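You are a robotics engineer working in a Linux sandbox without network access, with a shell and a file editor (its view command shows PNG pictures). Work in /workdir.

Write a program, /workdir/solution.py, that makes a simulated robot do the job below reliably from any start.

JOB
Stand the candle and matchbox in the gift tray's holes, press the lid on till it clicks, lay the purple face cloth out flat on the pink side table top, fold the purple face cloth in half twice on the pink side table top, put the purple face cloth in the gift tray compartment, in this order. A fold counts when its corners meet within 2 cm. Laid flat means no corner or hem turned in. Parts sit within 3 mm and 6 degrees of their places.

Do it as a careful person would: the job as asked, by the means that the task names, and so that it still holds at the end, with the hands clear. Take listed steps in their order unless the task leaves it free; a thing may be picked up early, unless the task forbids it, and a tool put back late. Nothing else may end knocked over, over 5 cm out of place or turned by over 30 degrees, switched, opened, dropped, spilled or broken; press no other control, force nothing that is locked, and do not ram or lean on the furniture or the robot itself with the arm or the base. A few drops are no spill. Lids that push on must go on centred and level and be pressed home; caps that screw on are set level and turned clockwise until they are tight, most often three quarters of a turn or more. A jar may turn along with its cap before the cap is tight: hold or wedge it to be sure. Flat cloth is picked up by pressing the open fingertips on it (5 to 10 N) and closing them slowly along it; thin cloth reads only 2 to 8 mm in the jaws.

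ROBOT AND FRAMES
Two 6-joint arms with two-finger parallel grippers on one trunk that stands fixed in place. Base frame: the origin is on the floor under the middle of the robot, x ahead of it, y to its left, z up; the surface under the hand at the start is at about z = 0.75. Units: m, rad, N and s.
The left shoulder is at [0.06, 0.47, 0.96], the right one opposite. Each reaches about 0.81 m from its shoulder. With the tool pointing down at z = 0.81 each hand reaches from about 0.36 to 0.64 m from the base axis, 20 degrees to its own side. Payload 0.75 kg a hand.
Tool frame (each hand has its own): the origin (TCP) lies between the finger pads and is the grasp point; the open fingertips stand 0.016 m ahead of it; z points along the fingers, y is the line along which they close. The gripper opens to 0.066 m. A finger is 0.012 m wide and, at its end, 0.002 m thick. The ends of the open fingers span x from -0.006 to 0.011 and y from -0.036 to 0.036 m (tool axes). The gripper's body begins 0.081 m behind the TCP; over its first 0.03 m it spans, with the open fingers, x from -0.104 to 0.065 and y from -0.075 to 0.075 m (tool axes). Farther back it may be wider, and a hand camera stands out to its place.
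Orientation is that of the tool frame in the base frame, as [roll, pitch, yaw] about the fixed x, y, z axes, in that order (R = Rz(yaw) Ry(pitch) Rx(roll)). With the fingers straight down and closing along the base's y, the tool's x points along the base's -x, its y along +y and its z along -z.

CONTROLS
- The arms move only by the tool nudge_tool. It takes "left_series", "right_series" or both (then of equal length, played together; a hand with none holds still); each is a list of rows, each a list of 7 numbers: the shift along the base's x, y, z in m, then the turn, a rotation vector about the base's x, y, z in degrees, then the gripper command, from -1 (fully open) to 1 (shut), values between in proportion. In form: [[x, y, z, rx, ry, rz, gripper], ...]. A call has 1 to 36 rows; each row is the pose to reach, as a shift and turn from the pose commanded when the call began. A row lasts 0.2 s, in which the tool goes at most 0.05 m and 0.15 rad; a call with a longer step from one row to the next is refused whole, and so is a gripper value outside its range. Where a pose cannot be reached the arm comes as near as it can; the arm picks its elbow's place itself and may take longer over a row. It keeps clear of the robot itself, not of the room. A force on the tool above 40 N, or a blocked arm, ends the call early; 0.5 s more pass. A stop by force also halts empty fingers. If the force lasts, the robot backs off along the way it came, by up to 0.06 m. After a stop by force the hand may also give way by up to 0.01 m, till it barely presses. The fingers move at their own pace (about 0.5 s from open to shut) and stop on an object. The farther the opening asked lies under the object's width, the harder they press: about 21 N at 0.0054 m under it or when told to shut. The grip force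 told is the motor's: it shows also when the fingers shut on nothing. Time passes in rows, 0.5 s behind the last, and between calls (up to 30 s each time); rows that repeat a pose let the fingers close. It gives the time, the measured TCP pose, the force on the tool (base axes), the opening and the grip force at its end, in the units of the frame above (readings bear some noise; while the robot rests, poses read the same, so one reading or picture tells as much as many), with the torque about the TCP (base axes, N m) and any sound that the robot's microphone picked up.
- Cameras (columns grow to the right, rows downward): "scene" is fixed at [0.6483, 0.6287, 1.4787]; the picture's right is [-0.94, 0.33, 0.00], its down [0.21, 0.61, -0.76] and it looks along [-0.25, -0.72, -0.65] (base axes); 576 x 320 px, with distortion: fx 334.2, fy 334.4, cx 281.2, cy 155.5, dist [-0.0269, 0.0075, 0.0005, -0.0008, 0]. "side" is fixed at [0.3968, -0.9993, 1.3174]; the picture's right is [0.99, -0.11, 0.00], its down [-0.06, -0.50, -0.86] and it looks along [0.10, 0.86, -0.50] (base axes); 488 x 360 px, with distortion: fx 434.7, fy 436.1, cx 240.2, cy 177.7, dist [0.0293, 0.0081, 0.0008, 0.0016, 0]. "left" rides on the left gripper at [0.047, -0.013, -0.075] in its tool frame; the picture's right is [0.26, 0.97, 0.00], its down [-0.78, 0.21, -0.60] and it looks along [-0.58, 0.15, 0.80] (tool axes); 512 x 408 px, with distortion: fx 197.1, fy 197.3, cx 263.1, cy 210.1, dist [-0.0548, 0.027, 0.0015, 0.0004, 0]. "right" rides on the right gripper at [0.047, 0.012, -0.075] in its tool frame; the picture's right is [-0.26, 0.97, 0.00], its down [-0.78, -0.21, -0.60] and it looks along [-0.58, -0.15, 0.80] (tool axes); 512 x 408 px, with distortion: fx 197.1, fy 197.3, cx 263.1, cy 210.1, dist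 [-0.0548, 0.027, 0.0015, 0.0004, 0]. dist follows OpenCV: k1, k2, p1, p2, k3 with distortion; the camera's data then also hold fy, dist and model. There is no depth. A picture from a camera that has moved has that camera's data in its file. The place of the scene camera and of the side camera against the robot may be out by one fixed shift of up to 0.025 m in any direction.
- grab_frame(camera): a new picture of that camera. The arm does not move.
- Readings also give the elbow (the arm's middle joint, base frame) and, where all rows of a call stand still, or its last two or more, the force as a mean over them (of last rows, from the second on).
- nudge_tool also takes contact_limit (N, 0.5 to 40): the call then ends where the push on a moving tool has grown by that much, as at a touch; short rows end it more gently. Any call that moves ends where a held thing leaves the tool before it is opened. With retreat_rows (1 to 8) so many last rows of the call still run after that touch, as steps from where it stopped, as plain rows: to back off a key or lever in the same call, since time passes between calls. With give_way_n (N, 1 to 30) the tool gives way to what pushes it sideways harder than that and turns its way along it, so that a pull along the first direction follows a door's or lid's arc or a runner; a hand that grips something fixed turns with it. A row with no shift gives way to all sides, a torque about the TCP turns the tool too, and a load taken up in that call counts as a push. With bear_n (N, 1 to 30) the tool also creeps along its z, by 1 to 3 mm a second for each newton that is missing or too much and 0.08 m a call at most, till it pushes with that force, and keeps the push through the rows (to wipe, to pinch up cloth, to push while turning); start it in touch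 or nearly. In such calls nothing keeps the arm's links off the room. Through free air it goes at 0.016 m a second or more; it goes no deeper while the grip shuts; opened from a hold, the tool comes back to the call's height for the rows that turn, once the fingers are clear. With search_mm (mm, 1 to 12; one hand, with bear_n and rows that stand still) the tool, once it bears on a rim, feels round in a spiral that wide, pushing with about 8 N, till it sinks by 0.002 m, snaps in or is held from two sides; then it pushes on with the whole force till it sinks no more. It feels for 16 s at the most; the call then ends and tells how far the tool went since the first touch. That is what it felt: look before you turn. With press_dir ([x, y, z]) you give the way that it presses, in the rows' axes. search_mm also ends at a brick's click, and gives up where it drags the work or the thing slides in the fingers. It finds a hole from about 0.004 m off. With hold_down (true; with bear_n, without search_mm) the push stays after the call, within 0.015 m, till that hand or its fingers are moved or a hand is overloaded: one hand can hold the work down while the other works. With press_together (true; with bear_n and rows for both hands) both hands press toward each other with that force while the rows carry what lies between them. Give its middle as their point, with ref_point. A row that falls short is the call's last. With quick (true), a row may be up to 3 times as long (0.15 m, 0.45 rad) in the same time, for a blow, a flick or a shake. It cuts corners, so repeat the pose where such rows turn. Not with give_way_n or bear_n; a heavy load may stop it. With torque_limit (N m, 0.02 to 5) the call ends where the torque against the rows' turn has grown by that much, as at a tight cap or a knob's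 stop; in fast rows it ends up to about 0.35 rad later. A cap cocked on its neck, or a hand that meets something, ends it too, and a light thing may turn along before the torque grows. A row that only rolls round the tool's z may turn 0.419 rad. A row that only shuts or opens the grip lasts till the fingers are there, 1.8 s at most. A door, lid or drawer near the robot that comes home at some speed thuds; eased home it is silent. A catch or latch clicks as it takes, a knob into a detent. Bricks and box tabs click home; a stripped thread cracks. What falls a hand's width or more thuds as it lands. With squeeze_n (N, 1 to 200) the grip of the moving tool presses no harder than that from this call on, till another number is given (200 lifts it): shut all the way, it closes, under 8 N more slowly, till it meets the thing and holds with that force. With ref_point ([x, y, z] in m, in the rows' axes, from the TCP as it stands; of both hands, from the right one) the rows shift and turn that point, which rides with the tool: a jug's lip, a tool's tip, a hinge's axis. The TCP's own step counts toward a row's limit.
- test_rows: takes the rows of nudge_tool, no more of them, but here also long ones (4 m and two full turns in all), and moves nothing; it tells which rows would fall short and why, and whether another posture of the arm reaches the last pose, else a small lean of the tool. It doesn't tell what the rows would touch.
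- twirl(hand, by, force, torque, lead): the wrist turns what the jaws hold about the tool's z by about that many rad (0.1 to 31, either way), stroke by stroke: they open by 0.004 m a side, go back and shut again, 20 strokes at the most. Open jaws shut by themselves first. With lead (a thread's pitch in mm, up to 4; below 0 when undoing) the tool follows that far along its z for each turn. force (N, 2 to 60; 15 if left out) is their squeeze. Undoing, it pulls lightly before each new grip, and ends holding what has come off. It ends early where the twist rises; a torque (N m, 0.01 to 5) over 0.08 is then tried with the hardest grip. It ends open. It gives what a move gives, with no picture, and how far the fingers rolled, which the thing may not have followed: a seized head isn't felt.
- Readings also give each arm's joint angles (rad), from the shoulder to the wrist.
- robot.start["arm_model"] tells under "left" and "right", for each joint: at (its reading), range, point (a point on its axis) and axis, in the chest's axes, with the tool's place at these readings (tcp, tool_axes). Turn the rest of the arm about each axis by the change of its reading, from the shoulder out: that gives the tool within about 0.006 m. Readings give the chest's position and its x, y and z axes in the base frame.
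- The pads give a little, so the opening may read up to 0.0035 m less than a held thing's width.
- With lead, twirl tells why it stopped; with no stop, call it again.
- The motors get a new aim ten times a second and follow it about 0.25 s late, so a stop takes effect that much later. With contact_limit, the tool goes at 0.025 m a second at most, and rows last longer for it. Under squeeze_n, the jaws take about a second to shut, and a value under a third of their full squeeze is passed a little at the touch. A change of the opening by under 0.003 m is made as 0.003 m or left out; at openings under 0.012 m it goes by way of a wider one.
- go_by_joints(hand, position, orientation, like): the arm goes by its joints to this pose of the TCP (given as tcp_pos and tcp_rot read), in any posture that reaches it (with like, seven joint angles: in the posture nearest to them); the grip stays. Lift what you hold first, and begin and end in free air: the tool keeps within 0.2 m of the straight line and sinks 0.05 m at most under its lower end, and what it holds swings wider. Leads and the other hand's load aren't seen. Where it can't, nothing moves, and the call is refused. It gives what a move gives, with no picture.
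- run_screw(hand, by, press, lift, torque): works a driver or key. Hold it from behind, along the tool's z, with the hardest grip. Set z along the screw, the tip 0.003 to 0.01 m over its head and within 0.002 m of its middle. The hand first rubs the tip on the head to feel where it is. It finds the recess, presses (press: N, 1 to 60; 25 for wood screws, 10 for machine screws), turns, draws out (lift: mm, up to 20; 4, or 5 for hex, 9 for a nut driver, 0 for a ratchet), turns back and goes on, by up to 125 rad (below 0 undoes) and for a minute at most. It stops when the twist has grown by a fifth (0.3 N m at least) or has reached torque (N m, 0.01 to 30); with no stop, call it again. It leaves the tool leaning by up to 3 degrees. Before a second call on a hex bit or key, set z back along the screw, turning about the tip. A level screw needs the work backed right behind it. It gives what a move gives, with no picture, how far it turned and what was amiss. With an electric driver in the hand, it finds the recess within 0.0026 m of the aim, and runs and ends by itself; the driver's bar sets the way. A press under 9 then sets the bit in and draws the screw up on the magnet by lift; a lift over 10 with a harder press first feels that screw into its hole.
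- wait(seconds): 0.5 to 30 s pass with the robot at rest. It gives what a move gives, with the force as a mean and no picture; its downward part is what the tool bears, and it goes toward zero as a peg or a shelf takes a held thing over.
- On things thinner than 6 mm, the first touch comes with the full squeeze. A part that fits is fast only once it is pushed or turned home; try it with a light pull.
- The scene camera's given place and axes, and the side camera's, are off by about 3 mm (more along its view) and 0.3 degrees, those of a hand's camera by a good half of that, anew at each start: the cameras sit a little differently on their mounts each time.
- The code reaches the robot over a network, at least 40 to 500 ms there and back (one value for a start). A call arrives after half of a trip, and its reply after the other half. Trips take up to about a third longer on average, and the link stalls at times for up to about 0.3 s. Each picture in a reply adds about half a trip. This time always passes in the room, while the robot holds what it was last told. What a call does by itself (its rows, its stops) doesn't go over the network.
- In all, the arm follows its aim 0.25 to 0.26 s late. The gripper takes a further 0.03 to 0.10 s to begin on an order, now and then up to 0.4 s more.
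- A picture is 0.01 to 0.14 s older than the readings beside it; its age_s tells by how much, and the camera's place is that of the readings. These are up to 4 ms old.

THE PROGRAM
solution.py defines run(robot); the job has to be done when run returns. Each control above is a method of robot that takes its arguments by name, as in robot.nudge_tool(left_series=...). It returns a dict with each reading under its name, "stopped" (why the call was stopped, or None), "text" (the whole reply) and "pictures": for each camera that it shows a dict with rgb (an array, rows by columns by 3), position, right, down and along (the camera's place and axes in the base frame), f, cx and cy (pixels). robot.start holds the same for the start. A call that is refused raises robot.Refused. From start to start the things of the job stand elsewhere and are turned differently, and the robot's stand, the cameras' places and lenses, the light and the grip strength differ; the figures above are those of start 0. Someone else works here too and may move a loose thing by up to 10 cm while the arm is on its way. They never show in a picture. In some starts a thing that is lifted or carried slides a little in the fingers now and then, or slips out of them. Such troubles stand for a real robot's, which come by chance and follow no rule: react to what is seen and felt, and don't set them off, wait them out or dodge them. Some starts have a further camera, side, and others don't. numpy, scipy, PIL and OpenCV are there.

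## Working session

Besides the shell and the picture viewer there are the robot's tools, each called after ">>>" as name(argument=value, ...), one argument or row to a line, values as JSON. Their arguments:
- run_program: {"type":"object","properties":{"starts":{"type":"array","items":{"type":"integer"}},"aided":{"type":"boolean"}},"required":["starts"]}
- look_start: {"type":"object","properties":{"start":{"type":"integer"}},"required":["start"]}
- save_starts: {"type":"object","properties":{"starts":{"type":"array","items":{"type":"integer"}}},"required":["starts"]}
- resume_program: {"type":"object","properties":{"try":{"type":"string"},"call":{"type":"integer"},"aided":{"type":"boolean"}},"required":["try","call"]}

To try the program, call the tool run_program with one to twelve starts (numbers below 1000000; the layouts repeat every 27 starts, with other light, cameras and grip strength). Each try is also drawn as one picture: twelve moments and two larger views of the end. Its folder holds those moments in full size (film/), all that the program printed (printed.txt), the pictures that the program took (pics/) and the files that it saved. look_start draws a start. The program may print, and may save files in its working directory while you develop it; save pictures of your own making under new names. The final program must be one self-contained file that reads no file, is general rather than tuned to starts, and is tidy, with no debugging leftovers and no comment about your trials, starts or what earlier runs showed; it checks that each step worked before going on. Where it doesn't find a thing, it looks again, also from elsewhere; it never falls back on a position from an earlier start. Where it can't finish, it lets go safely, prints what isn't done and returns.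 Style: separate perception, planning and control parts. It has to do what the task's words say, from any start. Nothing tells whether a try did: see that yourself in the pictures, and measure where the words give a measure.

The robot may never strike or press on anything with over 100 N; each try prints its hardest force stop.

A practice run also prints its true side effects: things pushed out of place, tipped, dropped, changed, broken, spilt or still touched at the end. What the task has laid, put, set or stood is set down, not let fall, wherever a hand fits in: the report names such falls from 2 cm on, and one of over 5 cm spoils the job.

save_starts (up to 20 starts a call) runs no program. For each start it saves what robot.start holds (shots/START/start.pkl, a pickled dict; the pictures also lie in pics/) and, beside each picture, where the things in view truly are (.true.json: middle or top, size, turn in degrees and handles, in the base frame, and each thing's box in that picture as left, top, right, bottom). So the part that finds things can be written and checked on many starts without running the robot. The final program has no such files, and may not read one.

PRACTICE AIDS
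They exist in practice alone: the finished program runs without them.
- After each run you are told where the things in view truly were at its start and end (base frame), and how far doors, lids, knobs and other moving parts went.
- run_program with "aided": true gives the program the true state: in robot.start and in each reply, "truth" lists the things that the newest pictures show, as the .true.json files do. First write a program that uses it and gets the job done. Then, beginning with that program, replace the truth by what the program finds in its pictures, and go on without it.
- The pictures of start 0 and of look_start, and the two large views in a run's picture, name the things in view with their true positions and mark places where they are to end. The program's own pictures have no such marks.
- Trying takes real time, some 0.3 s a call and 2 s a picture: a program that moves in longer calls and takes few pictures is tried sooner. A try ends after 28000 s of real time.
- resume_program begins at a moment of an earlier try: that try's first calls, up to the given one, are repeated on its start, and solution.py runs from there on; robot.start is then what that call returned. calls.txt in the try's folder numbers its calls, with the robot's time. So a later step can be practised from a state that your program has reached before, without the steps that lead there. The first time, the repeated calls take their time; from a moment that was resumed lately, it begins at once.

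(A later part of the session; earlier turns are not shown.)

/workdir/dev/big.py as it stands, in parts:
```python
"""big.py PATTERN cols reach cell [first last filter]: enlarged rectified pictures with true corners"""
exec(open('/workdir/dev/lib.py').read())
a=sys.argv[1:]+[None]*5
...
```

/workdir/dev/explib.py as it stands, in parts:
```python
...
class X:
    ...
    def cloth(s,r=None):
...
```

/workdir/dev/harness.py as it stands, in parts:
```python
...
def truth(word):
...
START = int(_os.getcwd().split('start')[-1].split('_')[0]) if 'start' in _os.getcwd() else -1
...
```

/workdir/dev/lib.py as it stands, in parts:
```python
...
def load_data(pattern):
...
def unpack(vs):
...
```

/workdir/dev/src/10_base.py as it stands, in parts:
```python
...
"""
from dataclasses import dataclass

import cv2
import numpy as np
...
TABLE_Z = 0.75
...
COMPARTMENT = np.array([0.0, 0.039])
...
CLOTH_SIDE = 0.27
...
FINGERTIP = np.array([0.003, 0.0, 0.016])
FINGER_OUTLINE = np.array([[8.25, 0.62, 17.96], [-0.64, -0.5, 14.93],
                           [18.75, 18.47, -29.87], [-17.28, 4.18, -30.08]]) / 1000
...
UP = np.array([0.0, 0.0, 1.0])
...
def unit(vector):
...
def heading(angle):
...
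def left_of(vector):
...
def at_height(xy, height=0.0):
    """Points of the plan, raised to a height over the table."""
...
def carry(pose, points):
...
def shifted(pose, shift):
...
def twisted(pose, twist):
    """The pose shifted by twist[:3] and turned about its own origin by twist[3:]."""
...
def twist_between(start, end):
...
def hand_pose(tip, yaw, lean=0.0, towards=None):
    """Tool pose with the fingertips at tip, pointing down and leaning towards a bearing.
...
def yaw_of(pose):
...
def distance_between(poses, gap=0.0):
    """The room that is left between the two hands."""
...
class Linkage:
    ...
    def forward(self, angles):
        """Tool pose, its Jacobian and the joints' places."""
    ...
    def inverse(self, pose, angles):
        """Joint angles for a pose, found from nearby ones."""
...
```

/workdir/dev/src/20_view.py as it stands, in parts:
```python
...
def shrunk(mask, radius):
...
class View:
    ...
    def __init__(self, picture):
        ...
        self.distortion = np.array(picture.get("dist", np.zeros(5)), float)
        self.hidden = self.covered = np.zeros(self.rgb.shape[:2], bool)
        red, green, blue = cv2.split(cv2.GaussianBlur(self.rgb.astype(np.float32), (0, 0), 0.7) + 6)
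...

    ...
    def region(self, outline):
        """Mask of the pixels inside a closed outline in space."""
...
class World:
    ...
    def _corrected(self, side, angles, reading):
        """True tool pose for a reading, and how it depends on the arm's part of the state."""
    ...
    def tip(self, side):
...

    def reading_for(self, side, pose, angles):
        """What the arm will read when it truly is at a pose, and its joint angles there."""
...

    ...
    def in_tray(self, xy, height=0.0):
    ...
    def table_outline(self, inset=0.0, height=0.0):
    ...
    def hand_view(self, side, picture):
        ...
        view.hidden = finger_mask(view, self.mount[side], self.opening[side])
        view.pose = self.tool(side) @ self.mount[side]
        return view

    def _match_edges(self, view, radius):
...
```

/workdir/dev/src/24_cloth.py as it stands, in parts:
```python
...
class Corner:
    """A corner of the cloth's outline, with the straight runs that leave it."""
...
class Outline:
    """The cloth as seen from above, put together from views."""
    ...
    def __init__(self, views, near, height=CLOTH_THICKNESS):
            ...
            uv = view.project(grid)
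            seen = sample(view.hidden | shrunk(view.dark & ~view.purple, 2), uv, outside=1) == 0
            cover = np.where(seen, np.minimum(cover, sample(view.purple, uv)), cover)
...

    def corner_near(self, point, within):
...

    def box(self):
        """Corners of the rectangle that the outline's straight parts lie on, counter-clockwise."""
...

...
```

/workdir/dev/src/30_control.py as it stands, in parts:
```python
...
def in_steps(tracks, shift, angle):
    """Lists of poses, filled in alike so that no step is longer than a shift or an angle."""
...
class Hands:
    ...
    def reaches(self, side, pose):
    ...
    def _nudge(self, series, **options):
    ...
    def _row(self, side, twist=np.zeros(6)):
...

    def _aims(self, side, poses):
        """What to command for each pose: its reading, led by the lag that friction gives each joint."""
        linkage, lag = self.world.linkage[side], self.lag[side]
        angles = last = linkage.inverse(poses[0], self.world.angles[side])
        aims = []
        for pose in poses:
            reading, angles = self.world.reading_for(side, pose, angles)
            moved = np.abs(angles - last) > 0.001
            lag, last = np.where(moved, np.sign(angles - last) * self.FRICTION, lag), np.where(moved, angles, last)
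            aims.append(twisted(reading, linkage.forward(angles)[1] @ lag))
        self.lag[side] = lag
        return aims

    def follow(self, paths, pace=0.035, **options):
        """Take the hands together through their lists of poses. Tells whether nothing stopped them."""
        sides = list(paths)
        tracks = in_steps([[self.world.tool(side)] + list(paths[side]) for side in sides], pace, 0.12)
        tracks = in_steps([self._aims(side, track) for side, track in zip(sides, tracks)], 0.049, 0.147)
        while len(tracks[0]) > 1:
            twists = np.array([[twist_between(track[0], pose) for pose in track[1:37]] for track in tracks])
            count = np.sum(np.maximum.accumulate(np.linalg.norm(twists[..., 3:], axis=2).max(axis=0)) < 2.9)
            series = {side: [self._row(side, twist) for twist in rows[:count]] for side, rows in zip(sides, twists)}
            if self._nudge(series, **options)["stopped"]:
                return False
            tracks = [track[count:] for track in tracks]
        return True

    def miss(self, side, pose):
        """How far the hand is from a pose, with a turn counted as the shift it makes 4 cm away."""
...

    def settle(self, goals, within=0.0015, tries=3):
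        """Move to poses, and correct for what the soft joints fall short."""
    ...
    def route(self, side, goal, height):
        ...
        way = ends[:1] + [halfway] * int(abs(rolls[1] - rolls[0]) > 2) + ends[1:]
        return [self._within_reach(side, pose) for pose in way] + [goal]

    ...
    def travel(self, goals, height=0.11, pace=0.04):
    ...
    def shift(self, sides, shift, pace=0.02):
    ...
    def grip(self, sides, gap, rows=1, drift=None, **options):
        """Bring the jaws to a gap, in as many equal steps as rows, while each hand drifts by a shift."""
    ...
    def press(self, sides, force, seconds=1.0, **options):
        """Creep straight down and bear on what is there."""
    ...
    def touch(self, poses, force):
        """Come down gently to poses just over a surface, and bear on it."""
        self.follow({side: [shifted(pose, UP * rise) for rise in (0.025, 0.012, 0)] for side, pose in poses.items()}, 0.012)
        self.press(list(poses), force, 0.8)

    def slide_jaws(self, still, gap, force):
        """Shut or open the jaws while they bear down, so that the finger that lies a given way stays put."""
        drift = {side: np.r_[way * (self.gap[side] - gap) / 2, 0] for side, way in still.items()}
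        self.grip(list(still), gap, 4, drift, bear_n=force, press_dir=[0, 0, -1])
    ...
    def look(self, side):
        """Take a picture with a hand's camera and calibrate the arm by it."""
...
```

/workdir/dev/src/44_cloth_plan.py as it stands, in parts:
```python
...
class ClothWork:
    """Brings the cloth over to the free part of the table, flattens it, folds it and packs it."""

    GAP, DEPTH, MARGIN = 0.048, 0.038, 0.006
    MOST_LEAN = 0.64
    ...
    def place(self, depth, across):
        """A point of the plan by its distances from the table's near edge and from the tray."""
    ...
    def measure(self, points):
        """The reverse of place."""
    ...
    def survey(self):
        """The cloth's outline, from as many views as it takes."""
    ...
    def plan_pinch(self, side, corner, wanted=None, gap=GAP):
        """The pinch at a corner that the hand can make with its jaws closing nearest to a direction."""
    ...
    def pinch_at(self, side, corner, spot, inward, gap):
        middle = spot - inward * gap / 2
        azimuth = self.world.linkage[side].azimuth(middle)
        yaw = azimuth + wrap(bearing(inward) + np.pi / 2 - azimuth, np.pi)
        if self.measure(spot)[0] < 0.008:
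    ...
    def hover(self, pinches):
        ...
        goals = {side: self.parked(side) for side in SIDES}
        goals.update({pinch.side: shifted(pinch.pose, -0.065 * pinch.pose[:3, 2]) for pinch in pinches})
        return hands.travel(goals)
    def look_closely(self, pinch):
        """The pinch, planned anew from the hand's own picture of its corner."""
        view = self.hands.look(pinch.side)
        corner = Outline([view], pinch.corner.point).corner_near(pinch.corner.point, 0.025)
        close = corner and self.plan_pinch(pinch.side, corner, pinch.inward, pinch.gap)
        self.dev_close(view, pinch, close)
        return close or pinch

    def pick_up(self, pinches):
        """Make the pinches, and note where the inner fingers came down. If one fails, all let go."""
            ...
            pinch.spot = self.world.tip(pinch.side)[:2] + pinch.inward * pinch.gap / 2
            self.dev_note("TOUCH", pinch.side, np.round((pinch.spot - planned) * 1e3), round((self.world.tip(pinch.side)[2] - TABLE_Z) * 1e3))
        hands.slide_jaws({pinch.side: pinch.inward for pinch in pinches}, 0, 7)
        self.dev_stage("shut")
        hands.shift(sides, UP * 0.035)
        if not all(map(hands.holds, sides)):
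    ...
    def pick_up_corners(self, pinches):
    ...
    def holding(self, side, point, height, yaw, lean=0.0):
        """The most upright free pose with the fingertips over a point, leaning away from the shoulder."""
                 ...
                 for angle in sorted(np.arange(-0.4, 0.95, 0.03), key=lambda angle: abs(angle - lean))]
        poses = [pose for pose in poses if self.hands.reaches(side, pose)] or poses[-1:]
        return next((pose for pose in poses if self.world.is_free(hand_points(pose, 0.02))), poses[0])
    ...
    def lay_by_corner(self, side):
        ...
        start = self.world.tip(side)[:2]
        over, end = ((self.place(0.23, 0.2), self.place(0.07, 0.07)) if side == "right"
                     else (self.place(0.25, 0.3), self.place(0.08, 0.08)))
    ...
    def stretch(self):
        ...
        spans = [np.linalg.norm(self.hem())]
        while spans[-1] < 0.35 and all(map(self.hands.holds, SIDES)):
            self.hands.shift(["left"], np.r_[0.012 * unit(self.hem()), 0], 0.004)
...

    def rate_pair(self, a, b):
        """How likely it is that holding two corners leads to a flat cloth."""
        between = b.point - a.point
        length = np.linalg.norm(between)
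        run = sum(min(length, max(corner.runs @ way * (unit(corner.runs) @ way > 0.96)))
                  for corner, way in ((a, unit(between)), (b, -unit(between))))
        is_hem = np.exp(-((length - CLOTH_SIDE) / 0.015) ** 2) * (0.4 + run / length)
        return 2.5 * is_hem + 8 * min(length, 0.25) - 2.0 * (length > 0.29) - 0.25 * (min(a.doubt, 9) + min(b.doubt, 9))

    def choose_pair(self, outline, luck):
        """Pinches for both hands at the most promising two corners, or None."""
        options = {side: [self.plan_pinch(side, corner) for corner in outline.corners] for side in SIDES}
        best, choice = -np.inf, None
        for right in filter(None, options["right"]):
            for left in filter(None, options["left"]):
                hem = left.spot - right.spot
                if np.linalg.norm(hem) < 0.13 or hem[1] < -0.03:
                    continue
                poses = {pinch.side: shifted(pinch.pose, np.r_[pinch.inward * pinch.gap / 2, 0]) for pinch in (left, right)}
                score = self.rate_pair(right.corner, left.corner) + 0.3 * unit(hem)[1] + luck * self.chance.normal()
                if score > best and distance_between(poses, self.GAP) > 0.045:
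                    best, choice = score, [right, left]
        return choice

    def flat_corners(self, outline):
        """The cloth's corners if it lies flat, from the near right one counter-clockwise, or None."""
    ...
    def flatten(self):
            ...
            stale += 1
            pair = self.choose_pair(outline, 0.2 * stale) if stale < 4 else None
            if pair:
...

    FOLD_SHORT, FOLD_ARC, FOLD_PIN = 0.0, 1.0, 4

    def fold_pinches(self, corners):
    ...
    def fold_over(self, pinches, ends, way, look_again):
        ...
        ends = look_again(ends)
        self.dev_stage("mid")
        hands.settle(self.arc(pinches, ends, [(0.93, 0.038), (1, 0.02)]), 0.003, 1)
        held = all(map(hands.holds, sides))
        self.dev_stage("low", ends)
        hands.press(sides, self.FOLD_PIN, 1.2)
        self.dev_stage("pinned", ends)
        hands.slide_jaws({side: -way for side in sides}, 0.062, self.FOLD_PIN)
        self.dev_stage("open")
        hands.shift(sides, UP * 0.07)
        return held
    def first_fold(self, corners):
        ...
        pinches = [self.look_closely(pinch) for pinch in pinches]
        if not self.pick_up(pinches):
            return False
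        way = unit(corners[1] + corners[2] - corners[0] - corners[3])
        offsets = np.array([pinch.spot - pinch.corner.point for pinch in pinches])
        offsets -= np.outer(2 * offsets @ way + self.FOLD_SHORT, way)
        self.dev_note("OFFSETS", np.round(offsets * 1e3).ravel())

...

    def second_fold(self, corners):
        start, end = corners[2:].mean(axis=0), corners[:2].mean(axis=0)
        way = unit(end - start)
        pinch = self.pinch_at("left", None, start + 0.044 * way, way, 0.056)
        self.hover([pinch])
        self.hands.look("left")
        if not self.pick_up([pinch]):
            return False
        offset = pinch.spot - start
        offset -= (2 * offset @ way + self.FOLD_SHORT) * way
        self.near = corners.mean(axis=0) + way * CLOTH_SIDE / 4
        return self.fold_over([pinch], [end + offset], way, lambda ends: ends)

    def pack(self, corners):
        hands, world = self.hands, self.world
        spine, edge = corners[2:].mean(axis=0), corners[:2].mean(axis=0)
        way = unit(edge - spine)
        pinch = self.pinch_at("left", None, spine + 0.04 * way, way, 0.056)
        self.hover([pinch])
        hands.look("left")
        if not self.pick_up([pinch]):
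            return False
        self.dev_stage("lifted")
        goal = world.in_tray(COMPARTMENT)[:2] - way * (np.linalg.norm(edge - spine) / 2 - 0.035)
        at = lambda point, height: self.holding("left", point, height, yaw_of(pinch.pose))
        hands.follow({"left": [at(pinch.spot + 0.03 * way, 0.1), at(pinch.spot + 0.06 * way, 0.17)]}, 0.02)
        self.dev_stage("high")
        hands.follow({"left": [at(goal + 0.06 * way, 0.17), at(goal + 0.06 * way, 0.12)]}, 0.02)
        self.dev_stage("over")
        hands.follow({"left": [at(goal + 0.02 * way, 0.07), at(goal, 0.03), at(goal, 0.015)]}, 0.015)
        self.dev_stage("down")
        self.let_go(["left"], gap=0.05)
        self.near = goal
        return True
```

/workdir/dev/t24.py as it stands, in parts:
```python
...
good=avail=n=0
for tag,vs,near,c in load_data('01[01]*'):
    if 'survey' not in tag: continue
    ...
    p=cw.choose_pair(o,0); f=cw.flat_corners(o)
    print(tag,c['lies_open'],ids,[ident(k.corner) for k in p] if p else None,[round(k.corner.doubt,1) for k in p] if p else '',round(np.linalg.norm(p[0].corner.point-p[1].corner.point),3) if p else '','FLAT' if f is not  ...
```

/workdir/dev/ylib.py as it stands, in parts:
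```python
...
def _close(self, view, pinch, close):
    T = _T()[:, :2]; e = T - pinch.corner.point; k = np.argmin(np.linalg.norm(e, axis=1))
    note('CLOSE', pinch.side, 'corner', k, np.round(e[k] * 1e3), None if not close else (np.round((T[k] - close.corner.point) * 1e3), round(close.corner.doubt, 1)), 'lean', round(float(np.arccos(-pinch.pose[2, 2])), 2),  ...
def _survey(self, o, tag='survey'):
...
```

View /workdir/dev/m.png

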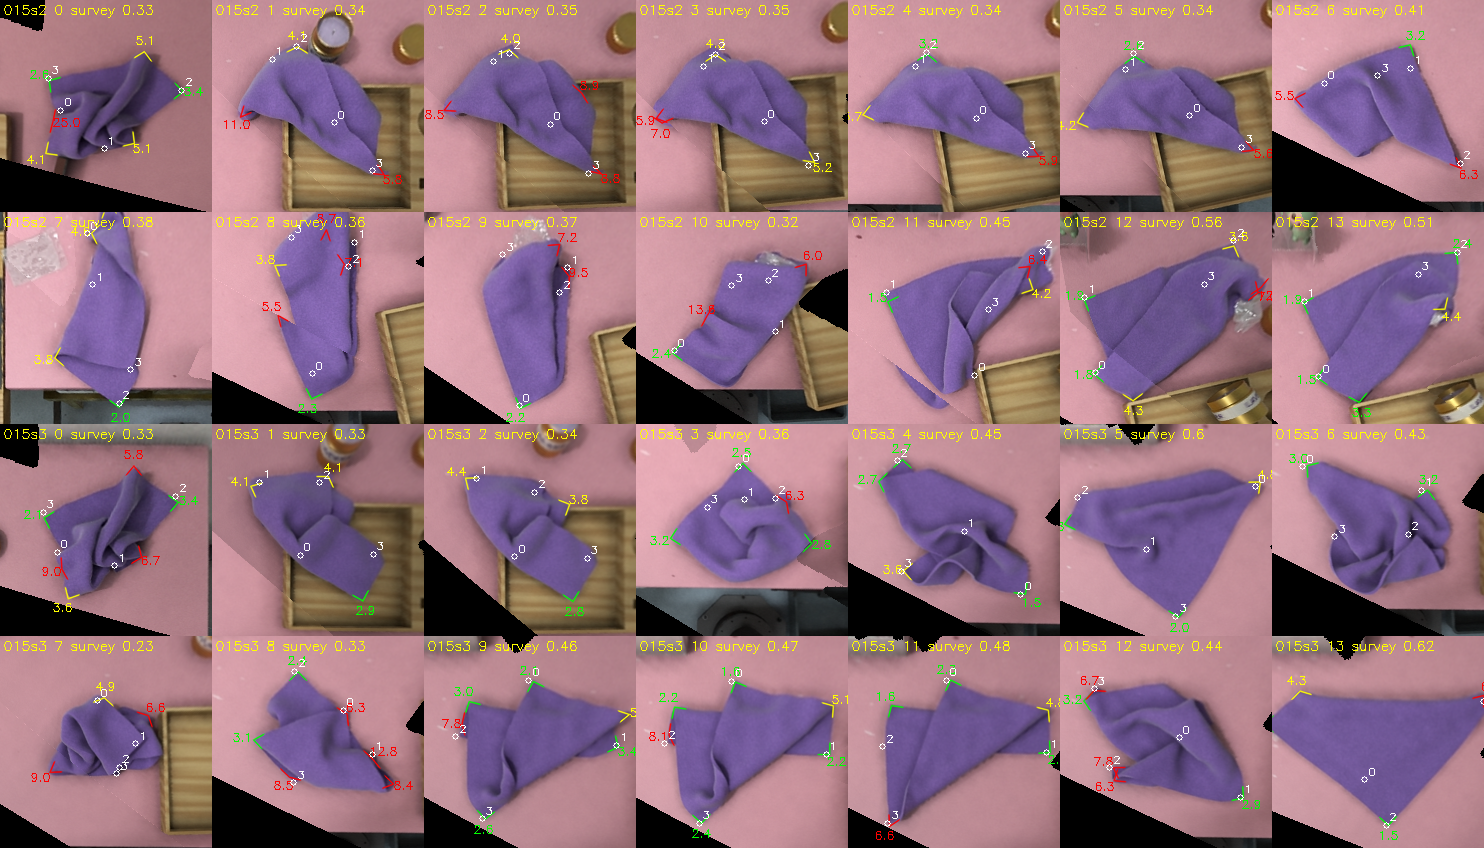

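```bash
cd /workdir; for s in 2 3; do grep -E "^  #(1[0-9]|2[0-9]) " runs/015_start$s/trace.txt | head -18 | cut -c1-210 | sed "s/{'bear_n.*//"; echo; done; grep -h "STOP" runs/015_start*/trace.txt | sed 's/.*STOP//' | cut -c1-90 | sort | uniq -c; python3 - <<'E'
import re,glob
for f in sorted(glob.glob('/workdir/runs/015_start*/trace.txt')):
    L=open(f).read().split('\n'); out=[]
    for i,l in enumerate(L):
        if l.startswith('CLOSE'):
            W=[re.search(r' w([\d.e-]+) ([\d.]+)',x) for x in L[i+1:i+6]]
            if all(W): out.append(l[6]+l.split('lean')[1].split()[0]+':%.1f/%.1f'%(float(W[3][1])*1e3,float(W[4][1])*1e3))
    print(f[14:25],' '.join(out))
E
```

```text
  #10 t15.1 r n8 [ 12.6  -2.3 -62.1] g-0.45 -> [0.5676, -0.3992, 0.7705] F[-0.2, 2.3, 4.5] w0.0481 0.3   
  #11 t16.5 r n4 [0. 0. 0.] g-0.45 -> [0.5679, -0.3992, 0.7699] F[-4.1, -0.4, 9.9] w0.0481 0.3 
  #12 t17.9 r n4 [-12.2 -20.7   0. ] g1.00 -> [0.5601, -0.4119, 0.7701] F[6.1, 2.5, 8.0] w0.0065 10.7 
  #13 t18.7 r n1 [0. 0. 0.] g1.00 -> [0.5599, -0.4121, 0.7701] F[6.0, 1.9, 7.8] w0.0065 10.4   
  #14 t19.8 r n2 [ 4.3  1.  43.8] g1.00 -> [0.5525, -0.4191, 0.7931] F[0.3, 0.1, -3.6] w0.0065 10.3   
  #15 t25.9 r n36 [-110.6  526.3  247.3] g1.00 -> [0.5377, -0.0363, 1.1583] F[-1.6, -1.4, 0.2] w0.0044 32.9   right hand out of reach, approached as far as the arm can: row 26 (row 26: the arm is stretched; sho
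  #16 t28.8 r n11 [-110.   -79.8 -277.7] g1.00 -> [0.4251, -0.1218, 0.8834] F[1.6, 2.6, 0.7] w0.0042 33.2   
  #17 t30.3 r n1 [0. 0. 0.] g-0.36 -> [0.424, -0.1227, 0.8813] F[2.5, 1.9, -0.4] w0.0455 0.0   
  #18 t31.9 r n5 [ 1.1 13.6 87.2] g-0.36 -> [0.4265, -0.11, 0.9576] F[0.2, 0.6, -3.1] w0.0455 0.1   
  #19 t34.5 l n10 [  27.5 -279.1  124.7] g-1.00 -> [0.4001, 0.1053, 1.0837] F[-7.1, 7.1, -4.7] w0.066 0.0 | r n10 [ -55.3 -101.2    0.4] g-0.36 -> [0.3688, -0.2059, 0.9699] F[3.9, 3.9, 0.6] w0.0455 0.0   
  #20 grab_frame {'camera': 'left'}
  #21 t36.9 l n7 [   8.2 -154.1  -77. ] g-1.00 -> [0.4095, -0.0484, 1.0024] F[-3.4, 4.7, -1.6] w0.066 0.0   
  #22 grab_frame {'camera': 'left'}
  #23 t40.9 l n14 [-42.4 430.8 -31.4] g-1.00 -> [0.3679, 0.3794, 0.9759] F[5.3, -1.8, 0.8] w0.066 0.1 | r n14 [ 206.8   97.5 -157.1] g-0.45 -> [0.5756, -0.1081, 0.8191] F[0.2, -0.4, 4.4] w0.0484 0.1   
  #24 grab_frame {'camera': 'right'}
  #25 t44.0 r n8 [  6.1  39.1 -40.1] g-0.45 -> [0.5843, -0.0651, 0.787] F[2.3, 1.6, 8.2] w0.0536 18.1   
  #26 t45.4 r n4 [0. 0. 0.] g-0.45 -> [0.5844, -0.065, 0.7869] F[1.9, 1.8, 9.0] w0.0533 31.8 
  #27 t46.9 r n4 [-24.    1.5   0. ] g1.00 -> [0.5711, -0.0739, 0.787] F[9.5, 4.2, 8.2] w0.0533 31.9 

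  #10 t17.2 r n7 [ 10.9 -13.1 -54.3] g-0.45 -> [0.661, -0.404, 0.771] F[2.1, 0.1, 3.0] w0.048 0.0   
  #11 t18.9 r n4 [0. 0. 0.] g-0.45 -> [0.6624, -0.4039, 0.7698] F[-5.5, -0.2, 9.0] w0.048 0.5 
  #12 t21.0 r n4 [ -6.5 -23.1   0. ] g1.00 -> [0.6587, -0.416, 0.7698] F[8.2, 3.2, 9.2] w0.0068 8.4 
  #13 t22.0 r n1 [0. 0. 0.] g1.00 -> [0.6587, -0.4161, 0.7698] F[7.8, 2.5, 8.1] w0.0068 8.3   
  #14 t23.1 r n2 [ 3.8  0.2 45.6] g1.00 -> [0.6494, -0.4279, 0.7844] F[0.8, 1.4, -2.4] w0.0068 8.8   
  #15 t29.5 r n36 [-217.   542.6  258.4] g1.00 -> [0.5357, -0.0381, 1.1725] F[-3.8, -3.5, -1.1] w0.006 4.9   right hand out of reach, approached as far as the arm can: row 26 (row 26: the arm is stretched; shor
  #16 t32.6 r n11 [-105.3  -82.2 -282.5] g1.00 -> [0.4289, -0.1256, 0.8958] F[0.5, -0.9, 1.1] w0.0056 4.8   
  #17 t33.8 r n1 [0. 0. 0.] g-0.36 -> [0.4284, -0.1257, 0.8957] F[0.5, 1.2, 1.2] w0.0448 0.1   
  #18 t35.6 r n5 [-1.5 13.  87.2] g-0.36 -> [0.4272, -0.1138, 0.967] F[1.8, 0.5, -3.8] w0.0448 0.1   
  #19 t38.5 l n10 [  30.7 -272.6  118.4] g-1.00 -> [0.4037, 0.1148, 1.079] F[-5.5, 6.0, -4.1] w0.066 0.2 | r n10 [-57.5 -96.2  -9.8] g-0.36 -> [0.3692, -0.2047, 0.9681] F[4.5, 4.6, 0.2] w0.0448 0.0   
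  #20 grab_frame {'camera': 'left'}
  #21 t41.0 l n6 [   3.  -135.3  -72.7] g-1.00 -> [0.4055, -0.0195, 1.003] F[-1.9, 2.1, -0.3] w0.066 0.0   
  #22 grab_frame {'camera': 'left'}
  #23 t45.6 l n14 [-34.8 407.2 -32.1] g-1.00 -> [0.3706, 0.386, 0.9762] F[3.3, -0.2, -0.5] w0.066 0.0 | r n14 [ 180.3   92.8 -150.8] g-0.45 -> [0.5473, -0.1136, 0.8244] F[0.5, 1.2, 2.4] w0.0476 0.0   
  #24 grab_frame {'camera': 'right'}
  #25 t48.3 r n7 [  5.8   8.6 -58.7] g-0.45 -> [0.5566, -0.1047, 0.7736] F[1.4, 1.4, 9.6] w0.0476 0.1   
  #26 t49.9 r n4 [0. 0. 0.] g-0.45 -> [0.5564, -0.1048, 0.7734] F[-6.8, -4.8, 8.9] w0.0476 0.1 
  #27 t52.0 r n4 [-19.6  13.8   0. ] g1.00 -> [0.546, -0.0978, 0.7723] F[7.3, 2.6, 7.6] w0.0 25.4 

      1  stopped in row 3 (left hand): the held thing left the tool; the commanded pose is now the
      1  stopped in row 36 (left hand): the held thing left the tool; the commanded pose is now th
015_start0/ r0.0:3.9/3.6 r0.64:7.5/7.2 l0.24:8.2/3.1 r0.4:8.6/8.1 l0.0:7.0/6.4 l0.0:8.1/7.9 r0.6:2.5/2.3 l0.0:6.9/6.6 r0.44:5.5/2.7 l0.0:5.2/5.3 l0.0:8.8/8.5 l0.0:7.8/7.9 l0.0:7.2/6.8 l0.0:5.1/4.3 r0.28:3.8/3.6 l0.36:4.6/4.3 r0.64:6.1/3.9 l0.16:4.2/2.6 r0.52:8.8/8.7 l0.24:4.7/4.2 l0.0:7.3/6.8 l0.28:5.1/4.0 r0.0:6.1/4.9 l0.0:4.4/4.4 r0.48:6.5/2.5 l0.0:6.5/4.6 r0.6:3.6/3.6 l0.0:6.2/6.2 r0.6:5.5/2.3 l0.56:5.5/5.5
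015_start1/ r0.0:3.6/3.3 l0.56:7.6/7.6 l0.0:7.3/4.0 r0.08:5.0/2.6 l0.0:8.9/8.9 r0.44:2.3/2.3 l0.0:3.3/3.3 r0.48:3.6/3.6 l0.44:5.9/5.6 l0.0:8.6/8.3 r0.52:5.3/3.0 l0.0:5.0/5.0 r0.32:8.3/8.3 l0.0:4.3/4.3 r0.6:0.0/0.0 r0.6:5.6/5.3 l0.36:3.3/3.3
015_start2/ r0.0:6.5/6.5 r0.52:53.0/53.0 r0.32:52.5/52.5 r0.28:52.0/52.0 r0.24:51.2/51.2 l0.44:5.2/2.3 r0.4:47.6/47.6 l0.0:8.1/7.5 l0.44:4.7/2.3 r0.12:0.0/0.0 r0.16:4.9/4.9 l0.0:5.2/3.4 r0.32:7.5/6.0 l0.16:0.0/0.0 r0.56:0.0/0.0 r0.56:3.9/3.4 l0.56:5.5/5.2
015_start3/ r0.04:6.8/6.8 r0.12:0.0/0.0 l0.48:2.4/2.4 l0.0:4.4/2.8 r0.04:3.6/3.6 l0.0:5.6/5.2 l0.0:7.2/3.6 r0.4:2.4/2.4 l0.24:6.8/4.8 r0.12:7.2/6.8 l0.0:6.8/6.4 r0.48:0.0/0.0 r0.44:2.4/2.4 l0.0:4.0/4.0 l0.2:5.6/5.6 r0.16:5.6/5.2 l0.0:6.8/6.4 r0.6:2.4/2.4 l0.0:5.2/4.8
015_start4/ r0.0:7.3/7.3 l0.36:5.6/5.6 l0.0:4.0/3.3 r0.48:5.3/5.3 l0.0:4.6/4.6 r0.4:2.3/2.3 l0.28:2.6/2.6 l0.0:8.3/7.6 l0.0:2.6/2.6 r0.08:2.6/2.6 l0.0:7.3/5.6 r0.64:5.9/5.3 l0.0:4.6/5.0 r0.56:2.3/2.3 l0.36:7.3/7.3 l0.0:8.9/8.3 l0.0:3.0/3.0 r0.12:4.3/4.3 l0.12:5.9/5.6 r0.56:2.6/2.3 l0.0:4.3/4.3 r0.64:6.3/5.3 l0.44:5.0/5.0
015_start8/ r0.0:7.2/7.0 r0.48:9.1/7.9 r0.56:7.0/6.4 l0.0:3.7/3.4 r0.0:5.0/4.8 l0.0:3.0/3.0 r0.44:4.1/4.0 l0.56:3.6/3.6 l0.44:7.4/7.0 l0.0:4.0/3.8 r0.16:5.1/4.8 l0.0:4.4/4.3 r0.6:6.5/3.2 l0.0:4.6/4.4 r0.64:2.4/2.4 l0.36:6.2/2.4 l0.0:8.7/8.2 l0.0:5.4/5.2 r0.0:4.5/4.5 l0.0:4.7/4.6 l0.12:6.1/6.0 r0.4:4.6/4.7 l0.0:7.0/6.9 r0.4:3.4/3.3 l0.0:4.3/4.3 r0.36:4.2/4.2 l0.6:3.9/3.5
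```

```bash
cd /workdir; python3 - <<'E'
p='dev/src/30_control.py'; s=open(p).read()
a=s.index('    def _aims(self'); b=s.index('    def miss(')
s=s[:a]+'''    def _aims(self, side, poses):
        """What to command for each pose: its reading, led by the lag that friction gives each joint."""
        linkage, lag = self.world.linkage[side], self.lag[side]
        angles = last = linkage.inverse(poses[0], self.world.angles[side])
        aims = []
        for pose in poses:
            reading, angles = self.world.reading_for(side, pose, angles)
            moved = np.abs(angles - last) > 0.001
            lag, last = np.where(moved, np.sign(angles - last) * self.FRICTION, lag), np.where(moved, angles, last)
            aims.append(twisted(reading, linkage.forward(angles)[1] @ lag))
        self.lag[side] = lag
        return aims

    def follow(self, paths, pace=0.035, **options):
        """Take the hands together through their lists of poses. Tells whether nothing stopped them."""
        sides = list(paths)
        tracks = in_steps([[self.world.tool(side)] + list(paths[side]) for side in sides], pace, 0.12)
        aims = in_steps([self._aims(side, track[:23]) for side, track in zip(sides, tracks)], 0.049, 0.147)
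        series = {side: [self._row(side, twist_between(track[0], pose)) for pose in track[1:37]]
                  for side, track in zip(sides, aims)}
        if self._nudge(series, **options)["stopped"]:
            return False
        return len(tracks[0]) <= 23 or self.follow({side: track[23:] for side, track in zip(sides, tracks)}, pace, **options)

'''+s[b:]
s=s.replace('_within_reach','within_reach')
s=s.replace('''        self.press(list(poses), force, 0.8)
''','''        self.press(list(poses), force, 0.8)
''')
s=s.replace('''        drift = {side: np.r_[way * (self.gap[side] - gap) / 2, 0] for side, way in still.items()}''','''        drift = {side: np.r_[way * 0.6 * (self.gap[side] - gap), 0] for side, way in still.items()}''')
open(p,'w').write(s)

p='dev/src/20_view.py'; s=open(p).read()
s=s.replace('''    def reading_for(self''','''    def felt_height(self, side, height, doubt=0.002):
        """Correct an arm by the height over the table at which its fingers bear on something."""
        tool, effect = self._corrected(side, self.angles[side], self.reading[side])
        lowest = min(carry(tool, FINGER_END), key=lambda point: point[2])
        slope = np.zeros(36)
        slope[self.ARM[side]] = np.r_[UP, np.cross(lowest - tool[:3, 3], UP)] @ effect
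        error, spread = lowest[2] - TABLE_Z - height, slope @ self.covariance @ slope + doubt ** 2
        if abs(error) < 0.012:
            gain = self.covariance @ slope / spread
            self.state -= gain * error
            self.covariance -= spread * np.outer(gain, gain)
        return error

    def reading_for(self''')
open(p,'w').write(s)
p='dev/src/10_base.py'; s=open(p).read()
s=s.replace('''FINGER_OUTLINE = np.array''','''FINGER_END = np.array([[-0.004, 0.0, 0.015], [0.009, 0.0, 0.017]])
FINGER_OUTLINE = np.array''',1)
open(p,'w').write(s)

p='dev/src/24_cloth.py'; s=open(p).read()
s=s.replace('''shrunk(view.dark & ~view.purple, 2), uv''','''shrunk(view.dark & ~view.purple & view.table, 2), uv''')
s=s.replace('''    def box(self):''','''    def edge_points(self, spacing=30):
        """Evenly spaced points of the outline, as blunt corners."""
        for index in range(0, len(self.points), spacing):
            along = self.points[(index + 15) % len(self.points)] - self.points[index - 15]
            inward = -left_of(along)
            if not self.cut[index] and np.linalg.norm(along) > 0.025:
                yield Corner(self.points[index], 0.01 * (inward + np.outer([1, -1], unit(along))), None)

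    def box(self):''')
open(p,'w').write(s)
p='dev/src/20_view.py'; s=open(p).read()
s=s.replace('''        self.hidden = self.covered = np.zeros''','''        self.hidden = self.covered = self.table = np.zeros''')
s=s.replace('''        view.pose = self.tool(side) @ self.mount[side]
        return view''','''        view.pose = self.tool(side) @ self.mount[side]
        view.table = view.region(self.table_outline(0.012))
        return view''')
open(p,'w').write(s)

p='dev/src/44_cloth_plan.py'; s=open(p).read()
s=s.replace("GAP, DEPTH, MARGIN = 0.048, 0.038, 0.006","GAP, DEPTH, MARGIN = 0.048, 0.036, 0.011")
s=s.replace('''shifted(pinch.pose, -0.065 * pinch.pose[:3, 2]) for pinch in pinches})''','''hands.within_reach(pinch.side, shifted(pinch.pose, UP * 0.1)) for pinch in pinches})''')
s=s.replace('''        view = self.hands.look(pinch.side)
        corner = Outline([view], pinch.corner.point).corner_near(pinch.corner.point, 0.025)
        close = corner and self.plan_pinch(pinch.side, corner, pinch.inward, pinch.gap)
''','''        view = self.hands.look(pinch.side)
        corner = Outline([view], pinch.corner.point).corner_near(pinch.corner.point, 0.025)
        close = corner and pinch.corner.doubt is not None and self.plan_pinch(pinch.side, corner, pinch.inward, pinch.gap)
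''')
s=s.replace('''    def pick_up(self, pinches):''','''    def pick_up(self, pinches, layers=0):''')
s=s.replace('''            self.dev_note("TOUCH", pinch.side, np.round((pinch.spot - planned) * 1e3), round((self.world.tip(pinch.side)[2] - TABLE_Z) * 1e3))
''','''            error = self.world.felt_height(pinch.side, 0.003 * layers) if layers else 0
            self.dev_note("TOUCH", pinch.side, np.round((pinch.spot - planned) * 1e3), round((self.world.tip(pinch.side)[2] - TABLE_Z) * 1e3), round(error * 1e3))
''')
s=s.replace('''        poses = [pose for pose in poses if self.hands.reaches(side, pose)] or poses[-1:]''','''        poses = [pose for pose in poses if self.hands.reaches(side, pose)] or [self.hands.within_reach(side, poses[-1])]''')
a=s.index('        over, end = ((self.place(0.23'); b=s.index('        azimuth = self.world.linkage[side].azimuth\n')
s=s[:a]+'''        over, first, end = (self.place(*spot) for spot in (
            ((0.06, 0.17), (0.06, 0.23), (0.27, 0.08)) if side == "right" else ((0.26, 0.33), (0.23, 0.29), (0.05, 0.08))))
        rest = self.place(0.26, -0.2) if self.measure(start)[1] < -0.2 else (start + over) / 2
        way = [(start, 0.3), (rest, 0.42), (over, 0.39), (first, 0.28), ((first + end) / 2, 0.12), (end, 0.018)]
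'''+s[b:]
s=s.replace("while spans[-1] < 0.35 and","while spans[-1] < 0.28 and")
a=s.index('    def rate_pair'); b=s.index('    def flat_corners')
s=s[:a]+'''    def rate_pair(self, a, b):
        """How likely it is that holding two points of the outline leads to a flat cloth."""
        length, way = np.linalg.norm(b.point - a.point), unit(b.point - a.point)
        trust = [0.0 if corner.doubt is None else 0.15 + 0.85 / (1 + (corner.doubt / 4.5) ** 4) for corner in (a, b)]
        runs = [min(1, max(corner.runs @ toward * (unit(corner.runs) @ toward > 0.97)) / length)
                for corner, toward in ((a, way), (b, -way))]
        is_hem = np.exp(-((length - CLOTH_SIDE) / 0.018) ** 2) * min(trust) * (0.5 + sum(runs))
        return 2 * is_hem + np.dot(trust, 1 + 0.7 * np.square(runs)) + 10 * min(length, 0.24) - 2.5 * (length > 0.29)

    def choose_pair(self, outline, luck):
        """Pinches for both hands at the most promising two points, or None."""
        points = outline.corners + list(outline.edge_points())
        pairs = [(self.rate_pair(a, b) + 0.3 * unit(b.point - a.point)[1] + luck * self.chance.normal(), i, j)
                 for i, a in enumerate(points) for j, b in enumerate(points)
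                 if np.linalg.norm(b.point - a.point) > 0.14 and b.point[1] > a.point[1] - 0.03]
        plan = cache(lambda side, index: self.plan_pinch(side, points[index]))
        for _, i, j in sorted(pairs, reverse=True):
            pinches = [plan("right", i), plan("left", j)]
            if all(pinches) and np.linalg.norm(pinches[0].spot - pinches[1].spot) > 0.12:
                poses = {pinch.side: shifted(pinch.pose, np.r_[pinch.inward * pinch.gap / 2, 0]) for pinch in pinches}
                if distance_between(poses, self.GAP) > 0.045:
                    return pinches
        return None

'''+s[b:]
s=s.replace("pair = self.choose_pair(outline, 0.2 * stale) if stale < 4 else None","pair = self.choose_pair(outline, 0.1 * stale) if stale < 5 else None")
s=s.replace('''        if not self.pick_up(pinches):
            return False
        way = unit(corners[1] + corners[2]''','''        if not self.pick_up(pinches, 1):
            return False
        way = unit(corners[1] + corners[2]''')
s=s.replace('''        hands.press(sides, self.FOLD_PIN, 1.2)
        self.dev_stage("pinned", ends)
        hands.slide_jaws({side: -way for side in sides}, 0.062, self.FOLD_PIN)
        self.dev_stage("open")
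''','''        if self.FOLD_PIN:
            hands.press(sides, self.FOLD_PIN, 1.2)
            hands.slide_jaws({side: -way for side in sides}, 0.062, self.FOLD_PIN)
        else:
            hands.grip(sides, 0.062, 4, {side: np.r_[way * 0.031, 0.004] for side in sides})
''').replace('''        self.dev_stage("mid")
''','').replace('''        self.dev_stage("shut")
''','')
s=s.replace("hands.settle(self.arc(pinches, ends, [(0.93, 0.038), (1, 0.02)]), 0.003, 1)","hands.settle(self.arc(pinches, ends, [(0.93, 0.038), (1, self.FOLD_LOW)]), 0.003, 1)").replace("FOLD_SHORT, FOLD_ARC, FOLD_PIN = 0.0, 1.0, 4","FOLD_SHORT, FOLD_ARC, FOLD_PIN, FOLD_LOW = 0.0, 1.0, 4, 0.018")
s=s.replace('''        offsets -= np.outer(2 * offsets @ way + self.FOLD_SHORT, way)''','''        offsets -= np.outer(2 * offsets @ way + self.FOLD_SHORT, way)
        self.dev_offsets = offsets''')
a=s.index('    def second_fold'); 
s=s[:a]+'''    def second_fold(self, corners):
        start, end = corners[2:].mean(axis=0), corners[:2].mean(axis=0)
        way = unit(end - start)
        pinch = self.pinch_at("left", None, start + 0.042 * way, way, 0.056)
        self.hover([pinch])
        self.hands.look("left")
        if not self.pick_up([pinch], 2):
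            return False
        offset = pinch.spot - start
        offset -= (2 * offset @ way + 0.004) * way

        def look_again(ends):
            view = self.hands.look("left")
            moved = Outline([view], end).edge_shift(corners[:2], way)
            self.dev_note("AGAIN2", moved)
            return [ends[0] + moved * way]

        self.near = corners.mean(axis=0) + way * CLOTH_SIDE / 4
        return self.fold_over([pinch], [end + offset], way, look_again)

    PACK = "edge"

    def pack(self, corners):
        hands, world, side = self.hands, self.world, "right"
        spine, edge = corners[2:].mean(axis=0), corners[:2].mean(axis=0)
        way, middle = unit(spine - edge), corners.mean(axis=0)
        if self.PACK == "edge":
            pinch = self.pinch_at(side, None, edge + 0.05 * way, way, 0.062)
        else:
            side = "left"
            pinch = self.pinch_at(side, None, middle + 0.032 * way, way, 0.064)
        self.hover([pinch])
        hands.look(side)
        lean = np.arccos(-pinch.pose[2, 2])
        at = lambda point, height: (hand_pose(at_height(point, height), yaw_of(pinch.pose), lean) if side == "right" else self.holding(side, point, height, yaw_of(pinch.pose)))
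        if self.PACK == "edge":
            if not self.pick_up([pinch]):
                return False
            goal = world.in_tray(COMPARTMENT)[:2] + pinch.spot - middle
            hands.follow({side: [at(pinch.spot - 0.0 * way, 0.07), at(pinch.spot - 0.04 * way, 0.14), at(goal + 0.05 * way, 0.14)]}, 0.02)
            self.dev_stage("over")
            hands.follow({side: [at(goal + 0.05 * way, 0.1), at(goal + 0.015 * way, 0.055), at(goal, 0.025)]}, 0.015)
            hands.press([side], 4, 1.2)
            self.dev_stage("down")
            hands.slide_jaws({side: way}, 0.062, 4)
        else:
            hands.touch({side: pinch.pose}, 7)
            hands.slide_jaws({side: 0 * way}, 0, 7)
            hands.shift([side], UP * 0.06)
            self.dev_stage("lifted")
            goal = world.in_tray(COMPARTMENT)[:2]
            hands.follow({side: [at(middle, 0.09), at(goal, 0.09)]}, 0.02)
            self.dev_stage("over")
            hands.follow({side: [at(goal, 0.03)]}, 0.015)
            self.dev_stage("down")
            hands.grip([side], 0.062, 4)
        hands.shift([side], UP * 0.08)
        self.near = world.in_tray(COMPARTMENT)[:2]
        return True
'''
open(p,'w').write(s)
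p='dev/src/24_cloth.py'; s=open(p).read()
s=s.replace('''    def box(self):''','''    def edge_shift(self, ends, way):
        """How far along a way the outline's edge now lies from the line between two points."""
        along = (self.points - ends[0]) @ (ends[1] - ends[0]) / np.sum((ends[1] - ends[0]) ** 2)
        across = (self.points - ends[0] - np.outer(along, ends[1] - ends[0])) @ way
        close = (np.abs(along - 0.5) < 0.42) & (np.abs(across) < 0.03) & ~self.cut
        return np.median(across[close]) if close.sum() > 20 else 0.0

    def box(self):''')
open(p,'w').write(s)
p='dev/src/10_base.py'; s=open(p).read()
s=s.replace("from dataclasses import dataclass\n","from dataclasses import dataclass\nfrom functools import cache\n")
open(p,'w').write(s)
E
sed -i 's/round(close.corner.doubt, 1))/round(float(close.corner.doubt), 1))/' dev/ylib.py
cat > dev/e9.py <<'E'
def ident(cw, corners):
    T0 = _T(); cw.idx = [np.argmin(np.linalg.norm(T0[:, :2] - c, axis=1)) for c in corners]
def relay_far(cw):
    T = _T()[cw.idx, :2]
    P = [cw.plan_pinch(s, Corner(T[f], np.array([T[o] - T[f], T[n] - T[f] if n is not None else -0.1 * heading(0)]), 1.0)) for s, f, o, n in (('right', 1, 2, None), ('left', 2, 1, None))]
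    if all(P) and cw.pick_up_corners(P): cw.spread()
def run(robot):
    w, hands = startup(robot); cw = ClothWork(hands); cw.near = _T()[:, :2].mean(0)
    variants = [(d, m, pin, low) for pin, low in ((4, 0.018), (0, 0.014)) for d, m in ((0.036, 0.011), (0.028, 0.011), (0.036, 0.018))]
    for loop in range(5):
        cw.snapping = 0; cw.DEPTH, cw.MARGIN = 0.036, 0.011
        corners = cw.flatten(); ident(cw, corners)
        note('FLAT', robot.n, truth('cloth')['lies_open'], np.round((_T()[cw.idx, :2] - corners) * 1e3).ravel())
        last = loop == 4 or robot.n > 300
        cw.DEPTH, cw.MARGIN, cw.FOLD_PIN, cw.FOLD_LOW = v = variants[(START + loop) % 6]; cw.FOLD_SHORT = 0 if last else 0.055
        cw.snapping = 1
        if not (cw.fold_pinches(corners) and cw.first_fold(corners)): note('FOLD1 failed', v); continue
        o = cw.survey(); cw.dev_survey(o, f'f1 {v}'); T = _T()[cw.idx]
        way = unit(corners[1] + corners[2] - corners[0] - corners[3]); R = np.array([way, left_of(way)])
        note('FOLD1', robot.n, v, 'err', *np.int32(np.c_[(T[[0, 3], :2] - T[[1, 2], :2] + cw.FOLD_SHORT * way) @ R.T, T[[0, 3], 2] - 0.75] * 1e3))
        cw.snapping = 0; cw.DEPTH, cw.MARGIN = 0.036, 0.011
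        if last: break
        relay_far(cw)
    cw.snapping = 1; box = order(cw, o.box())
    if START % 2:
        for a, b in ((2, 0), (1, 3)):
            spot = box[a] + 0.035 * unit(box[b] - box[a]); hands.gap['left'] = 0; d = np.array([0.012, 0]) if a == 2 else np.array([0, -0.012])
            g = cw.holding('left', spot, 0.012, 0.0); hands.travel({'left': shifted(g, UP * 0.04)}); hands.touch({'left': g}, 2); t0 = w.tip('left'); cw.dev_stage('rub0')
            hands.grip(['left'], 0, 4, {'left': np.r_[d * 1.3, 0]}, bear_n=2, press_dir=[0, 0, -1]); cw.dev_stage('rub1'); hands.shift(['left'], UP * 0.06)
        o = cw.survey(); cw.dev_survey(o, 'rubbed'); cw.dev_stage('rubbed'); box = order(cw, o.box())
    cw.FOLD_LOW += 0.008
    if not cw.second_fold(box): return note('FOLD2 failed')
    o = cw.survey(); cw.dev_survey(o, 'f2'); cw.dev_stage('f2')
    cw.PACK = ('edge', 'centre')[START // 2 % 2]; note('PACK', cw.PACK, cw.pack(order(cw, o.box())))
    o = cw.survey(); cw.dev_survey(o, 'packed'); cw.dev_stage('packed')
E
python3 dev/build.py dev/xlib.py dev/ylib.py dev/e9.py
sed -i "s/\[round(k.corner.doubt,1) for k in p\]/[k.corner.doubt and round(float(k.corner.doubt),1) for k in p]/; s/load_data('01\[01\]\*')/load_data('015_start[034]')/; s/,np.round(np.linalg.norm(o.box().*/,round(time.time()-t0,1))/" dev/t24.py; python3 dev/t24.py; python3 - <<'E'
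exec(open('/workdir/dev/lib.py').read())
tag,vs,near,c=load_data('015_start0')[6]; o=Outline(unpack(vs),near)
print([round(float(unit(o.middle-e.point)@e.inward),1) for e in o.edge_points()][:8])
E
```

```text
1598 lines
[-0.26  0.02] [ 0.26 -0.04]
015s0 0 survey 0.36 [2, 3, None, None, None, 0, 1] None    0.3
015s0 1 survey 0.22 [None, None, None, 3, None] None    0.3
015s0 2 survey 0.35 [None, None, 1, None] None    0.3
015s0 3 survey 0.38 [1, None, None, None] [None, None] [7.0, 2.5] 0.244  0.1
015s0 4 survey 0.49 [3, 1] [None, 3] [None, 1.7] 0.249  0.2
015s0 5 survey 0.53 [2, 3, None, None, 1] [2, None] [2.1, 2.3] 0.236  0.1
015s0 6 survey 1.0 [0, 3, 1, 2] [2, 1] [3.0, 2.8] 0.268 FLAT 0.3
015s0 9 survey 0.22 [None, None, 2, None] None    0.3
015s0 10 survey 0.3 [3] None    0.2
015s0 11 survey 0.45 [None, None] [None, None] [None, 2.2] 0.249  0.1
015s0 12 survey 0.38 [0, None, None, None] [None, None] [4.5, None] 0.266  0.1
015s0 13 survey 0.34 [None, 0, 1, None] [0, None] [6.0, None] 0.245  0.1
015s0 14 survey 0.52 [1, 2, 0] [None, 1] [None, 1.9] 0.245  0.1
015s0 15 survey 0.53 [1, 2, None, 0] [None, 1] [None, 2.2] 0.261  0.1
015s0 16 survey 0.54 [1, 2, 0] [None, 1] [None, 1.8] 0.251  0.2
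015s0 17 survey 0.36 [None, 2, None, 1] [None, None] [None, 3.4] 0.222  0.1
015s0 18 survey 0.34 [None, 1, None, 2, 3] [None, 1] [2.3, 2.6] 0.271  0.1
015s0 19 survey 0.3 [3, None, 2] None    0.2
015s0 20 survey 0.43 [3, None, None, None] [3, None] [1.9, None] 0.263  0.1
015s0 21 survey 0.79 [2, 1, 3] [2, 1] [1.5, 2.7] 0.279  0.2
015s0 22 survey 1.0 [0, 2, 3, 1] [3, 2] [2.3, 2.0] 0.274 FLAT 0.2
015s3 0 survey 0.33 [3, 2, None, None, None, None] None    0.3
015s3 1 survey 0.33 [None, None, None] None    1.0
015s3 2 survey 0.34 [None, None, None] None    1.0
015s3 3 survey 0.36 [0, None, None, None] None    0.2
015s3 4 survey 0.45 [0, 2, None, 3] [0, None] [1.5, None] 0.257  0.1
015s3 5 survey 0.6 [3, None, 0] None    0.4
015s3 6 survey 0.43 [0, 1] [None, 0] [None, 3.0] 0.264  0.1
015s3 7 survey 0.23 [0, None, None] None    0.3
015s3 8 survey 0.33 [2, None, 0, None, 3, 1] [None, None] [8.4, None] 0.247  0.1
015s3 9 survey 0.46 [0, 3, None, 1, None, None] [1, None] [3.4, 3.0] 0.265  0.1
015s3 10 survey 0.47 [0, None, 1, 3, None, None] [1, None] [2.2, 2.2] 0.276  0.2
015s3 11 survey 0.48 [None, 0, 1, None, 3] [None, None] [4.8, 1.6] 0.267  0.1
015s3 12 survey 0.44 [1, None, None, 3, 2] [None, None] [None, 3.2] 0.236  0.1
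015s3 13 survey 0.62 [2, 3, None, 1] [1, 2] [6.5, 1.5] 0.274  0.1
015s4 0 survey 0.33 [3, 2, None, None, None] None    0.2
015s4 1 survey 0.39 [None, None, 2, None] None    1.1
015s4 2 survey 0.32 [None, 3] [None, None] [None, 6.5] 0.248  0.1
015s4 3 survey 0.39 [0, 3, None, None, None] [0, 3] [2.2, 2.2] 0.258  0.1
015s4 4 survey 1.0 [2, 1, 3, 0] [1, 2] [2.5, 1.2] 0.281 FLAT 0.2
015s4 7 survey 0.21 [3, None, None] None    0.3
015s4 8 survey 0.27 [1, None, None] None    0.1
015s4 9 survey 0.36 [None, None, None, 1, None] [None, None] [8.4, 4.9] 0.275  0.1
015s4 10 survey 0.8 [2, 3, 1] [2, 3] [1.5, 2.0] 0.279  0.1
015s4 11 survey 1.0 [0, 1, 2, 3] [1, 0] [2.4, 1.5] 0.278 FLAT 0.2
015s4 14 survey 0.27 [None, 2, None, None] None    0.2
015s4 15 survey 0.32 [1, None, None, None] None    0.2
015s4 16 survey 0.43 [0, 1, None] [1, None] [2.4, 2.8] 0.261  0.1
015s4 17 survey 0.56 [0, None, 3, 1, None] [0, 3] [1.8, 3.2] 0.277  0.1
015s4 18 survey 1.0 [1, 2, 0, 3] [0, 3] [2.5, 2.9] 0.271 FLAT 0.2
[0.8, 0.9, 1.0, 1.0, 1.0, 0.9, 0.8, 0.8]
```

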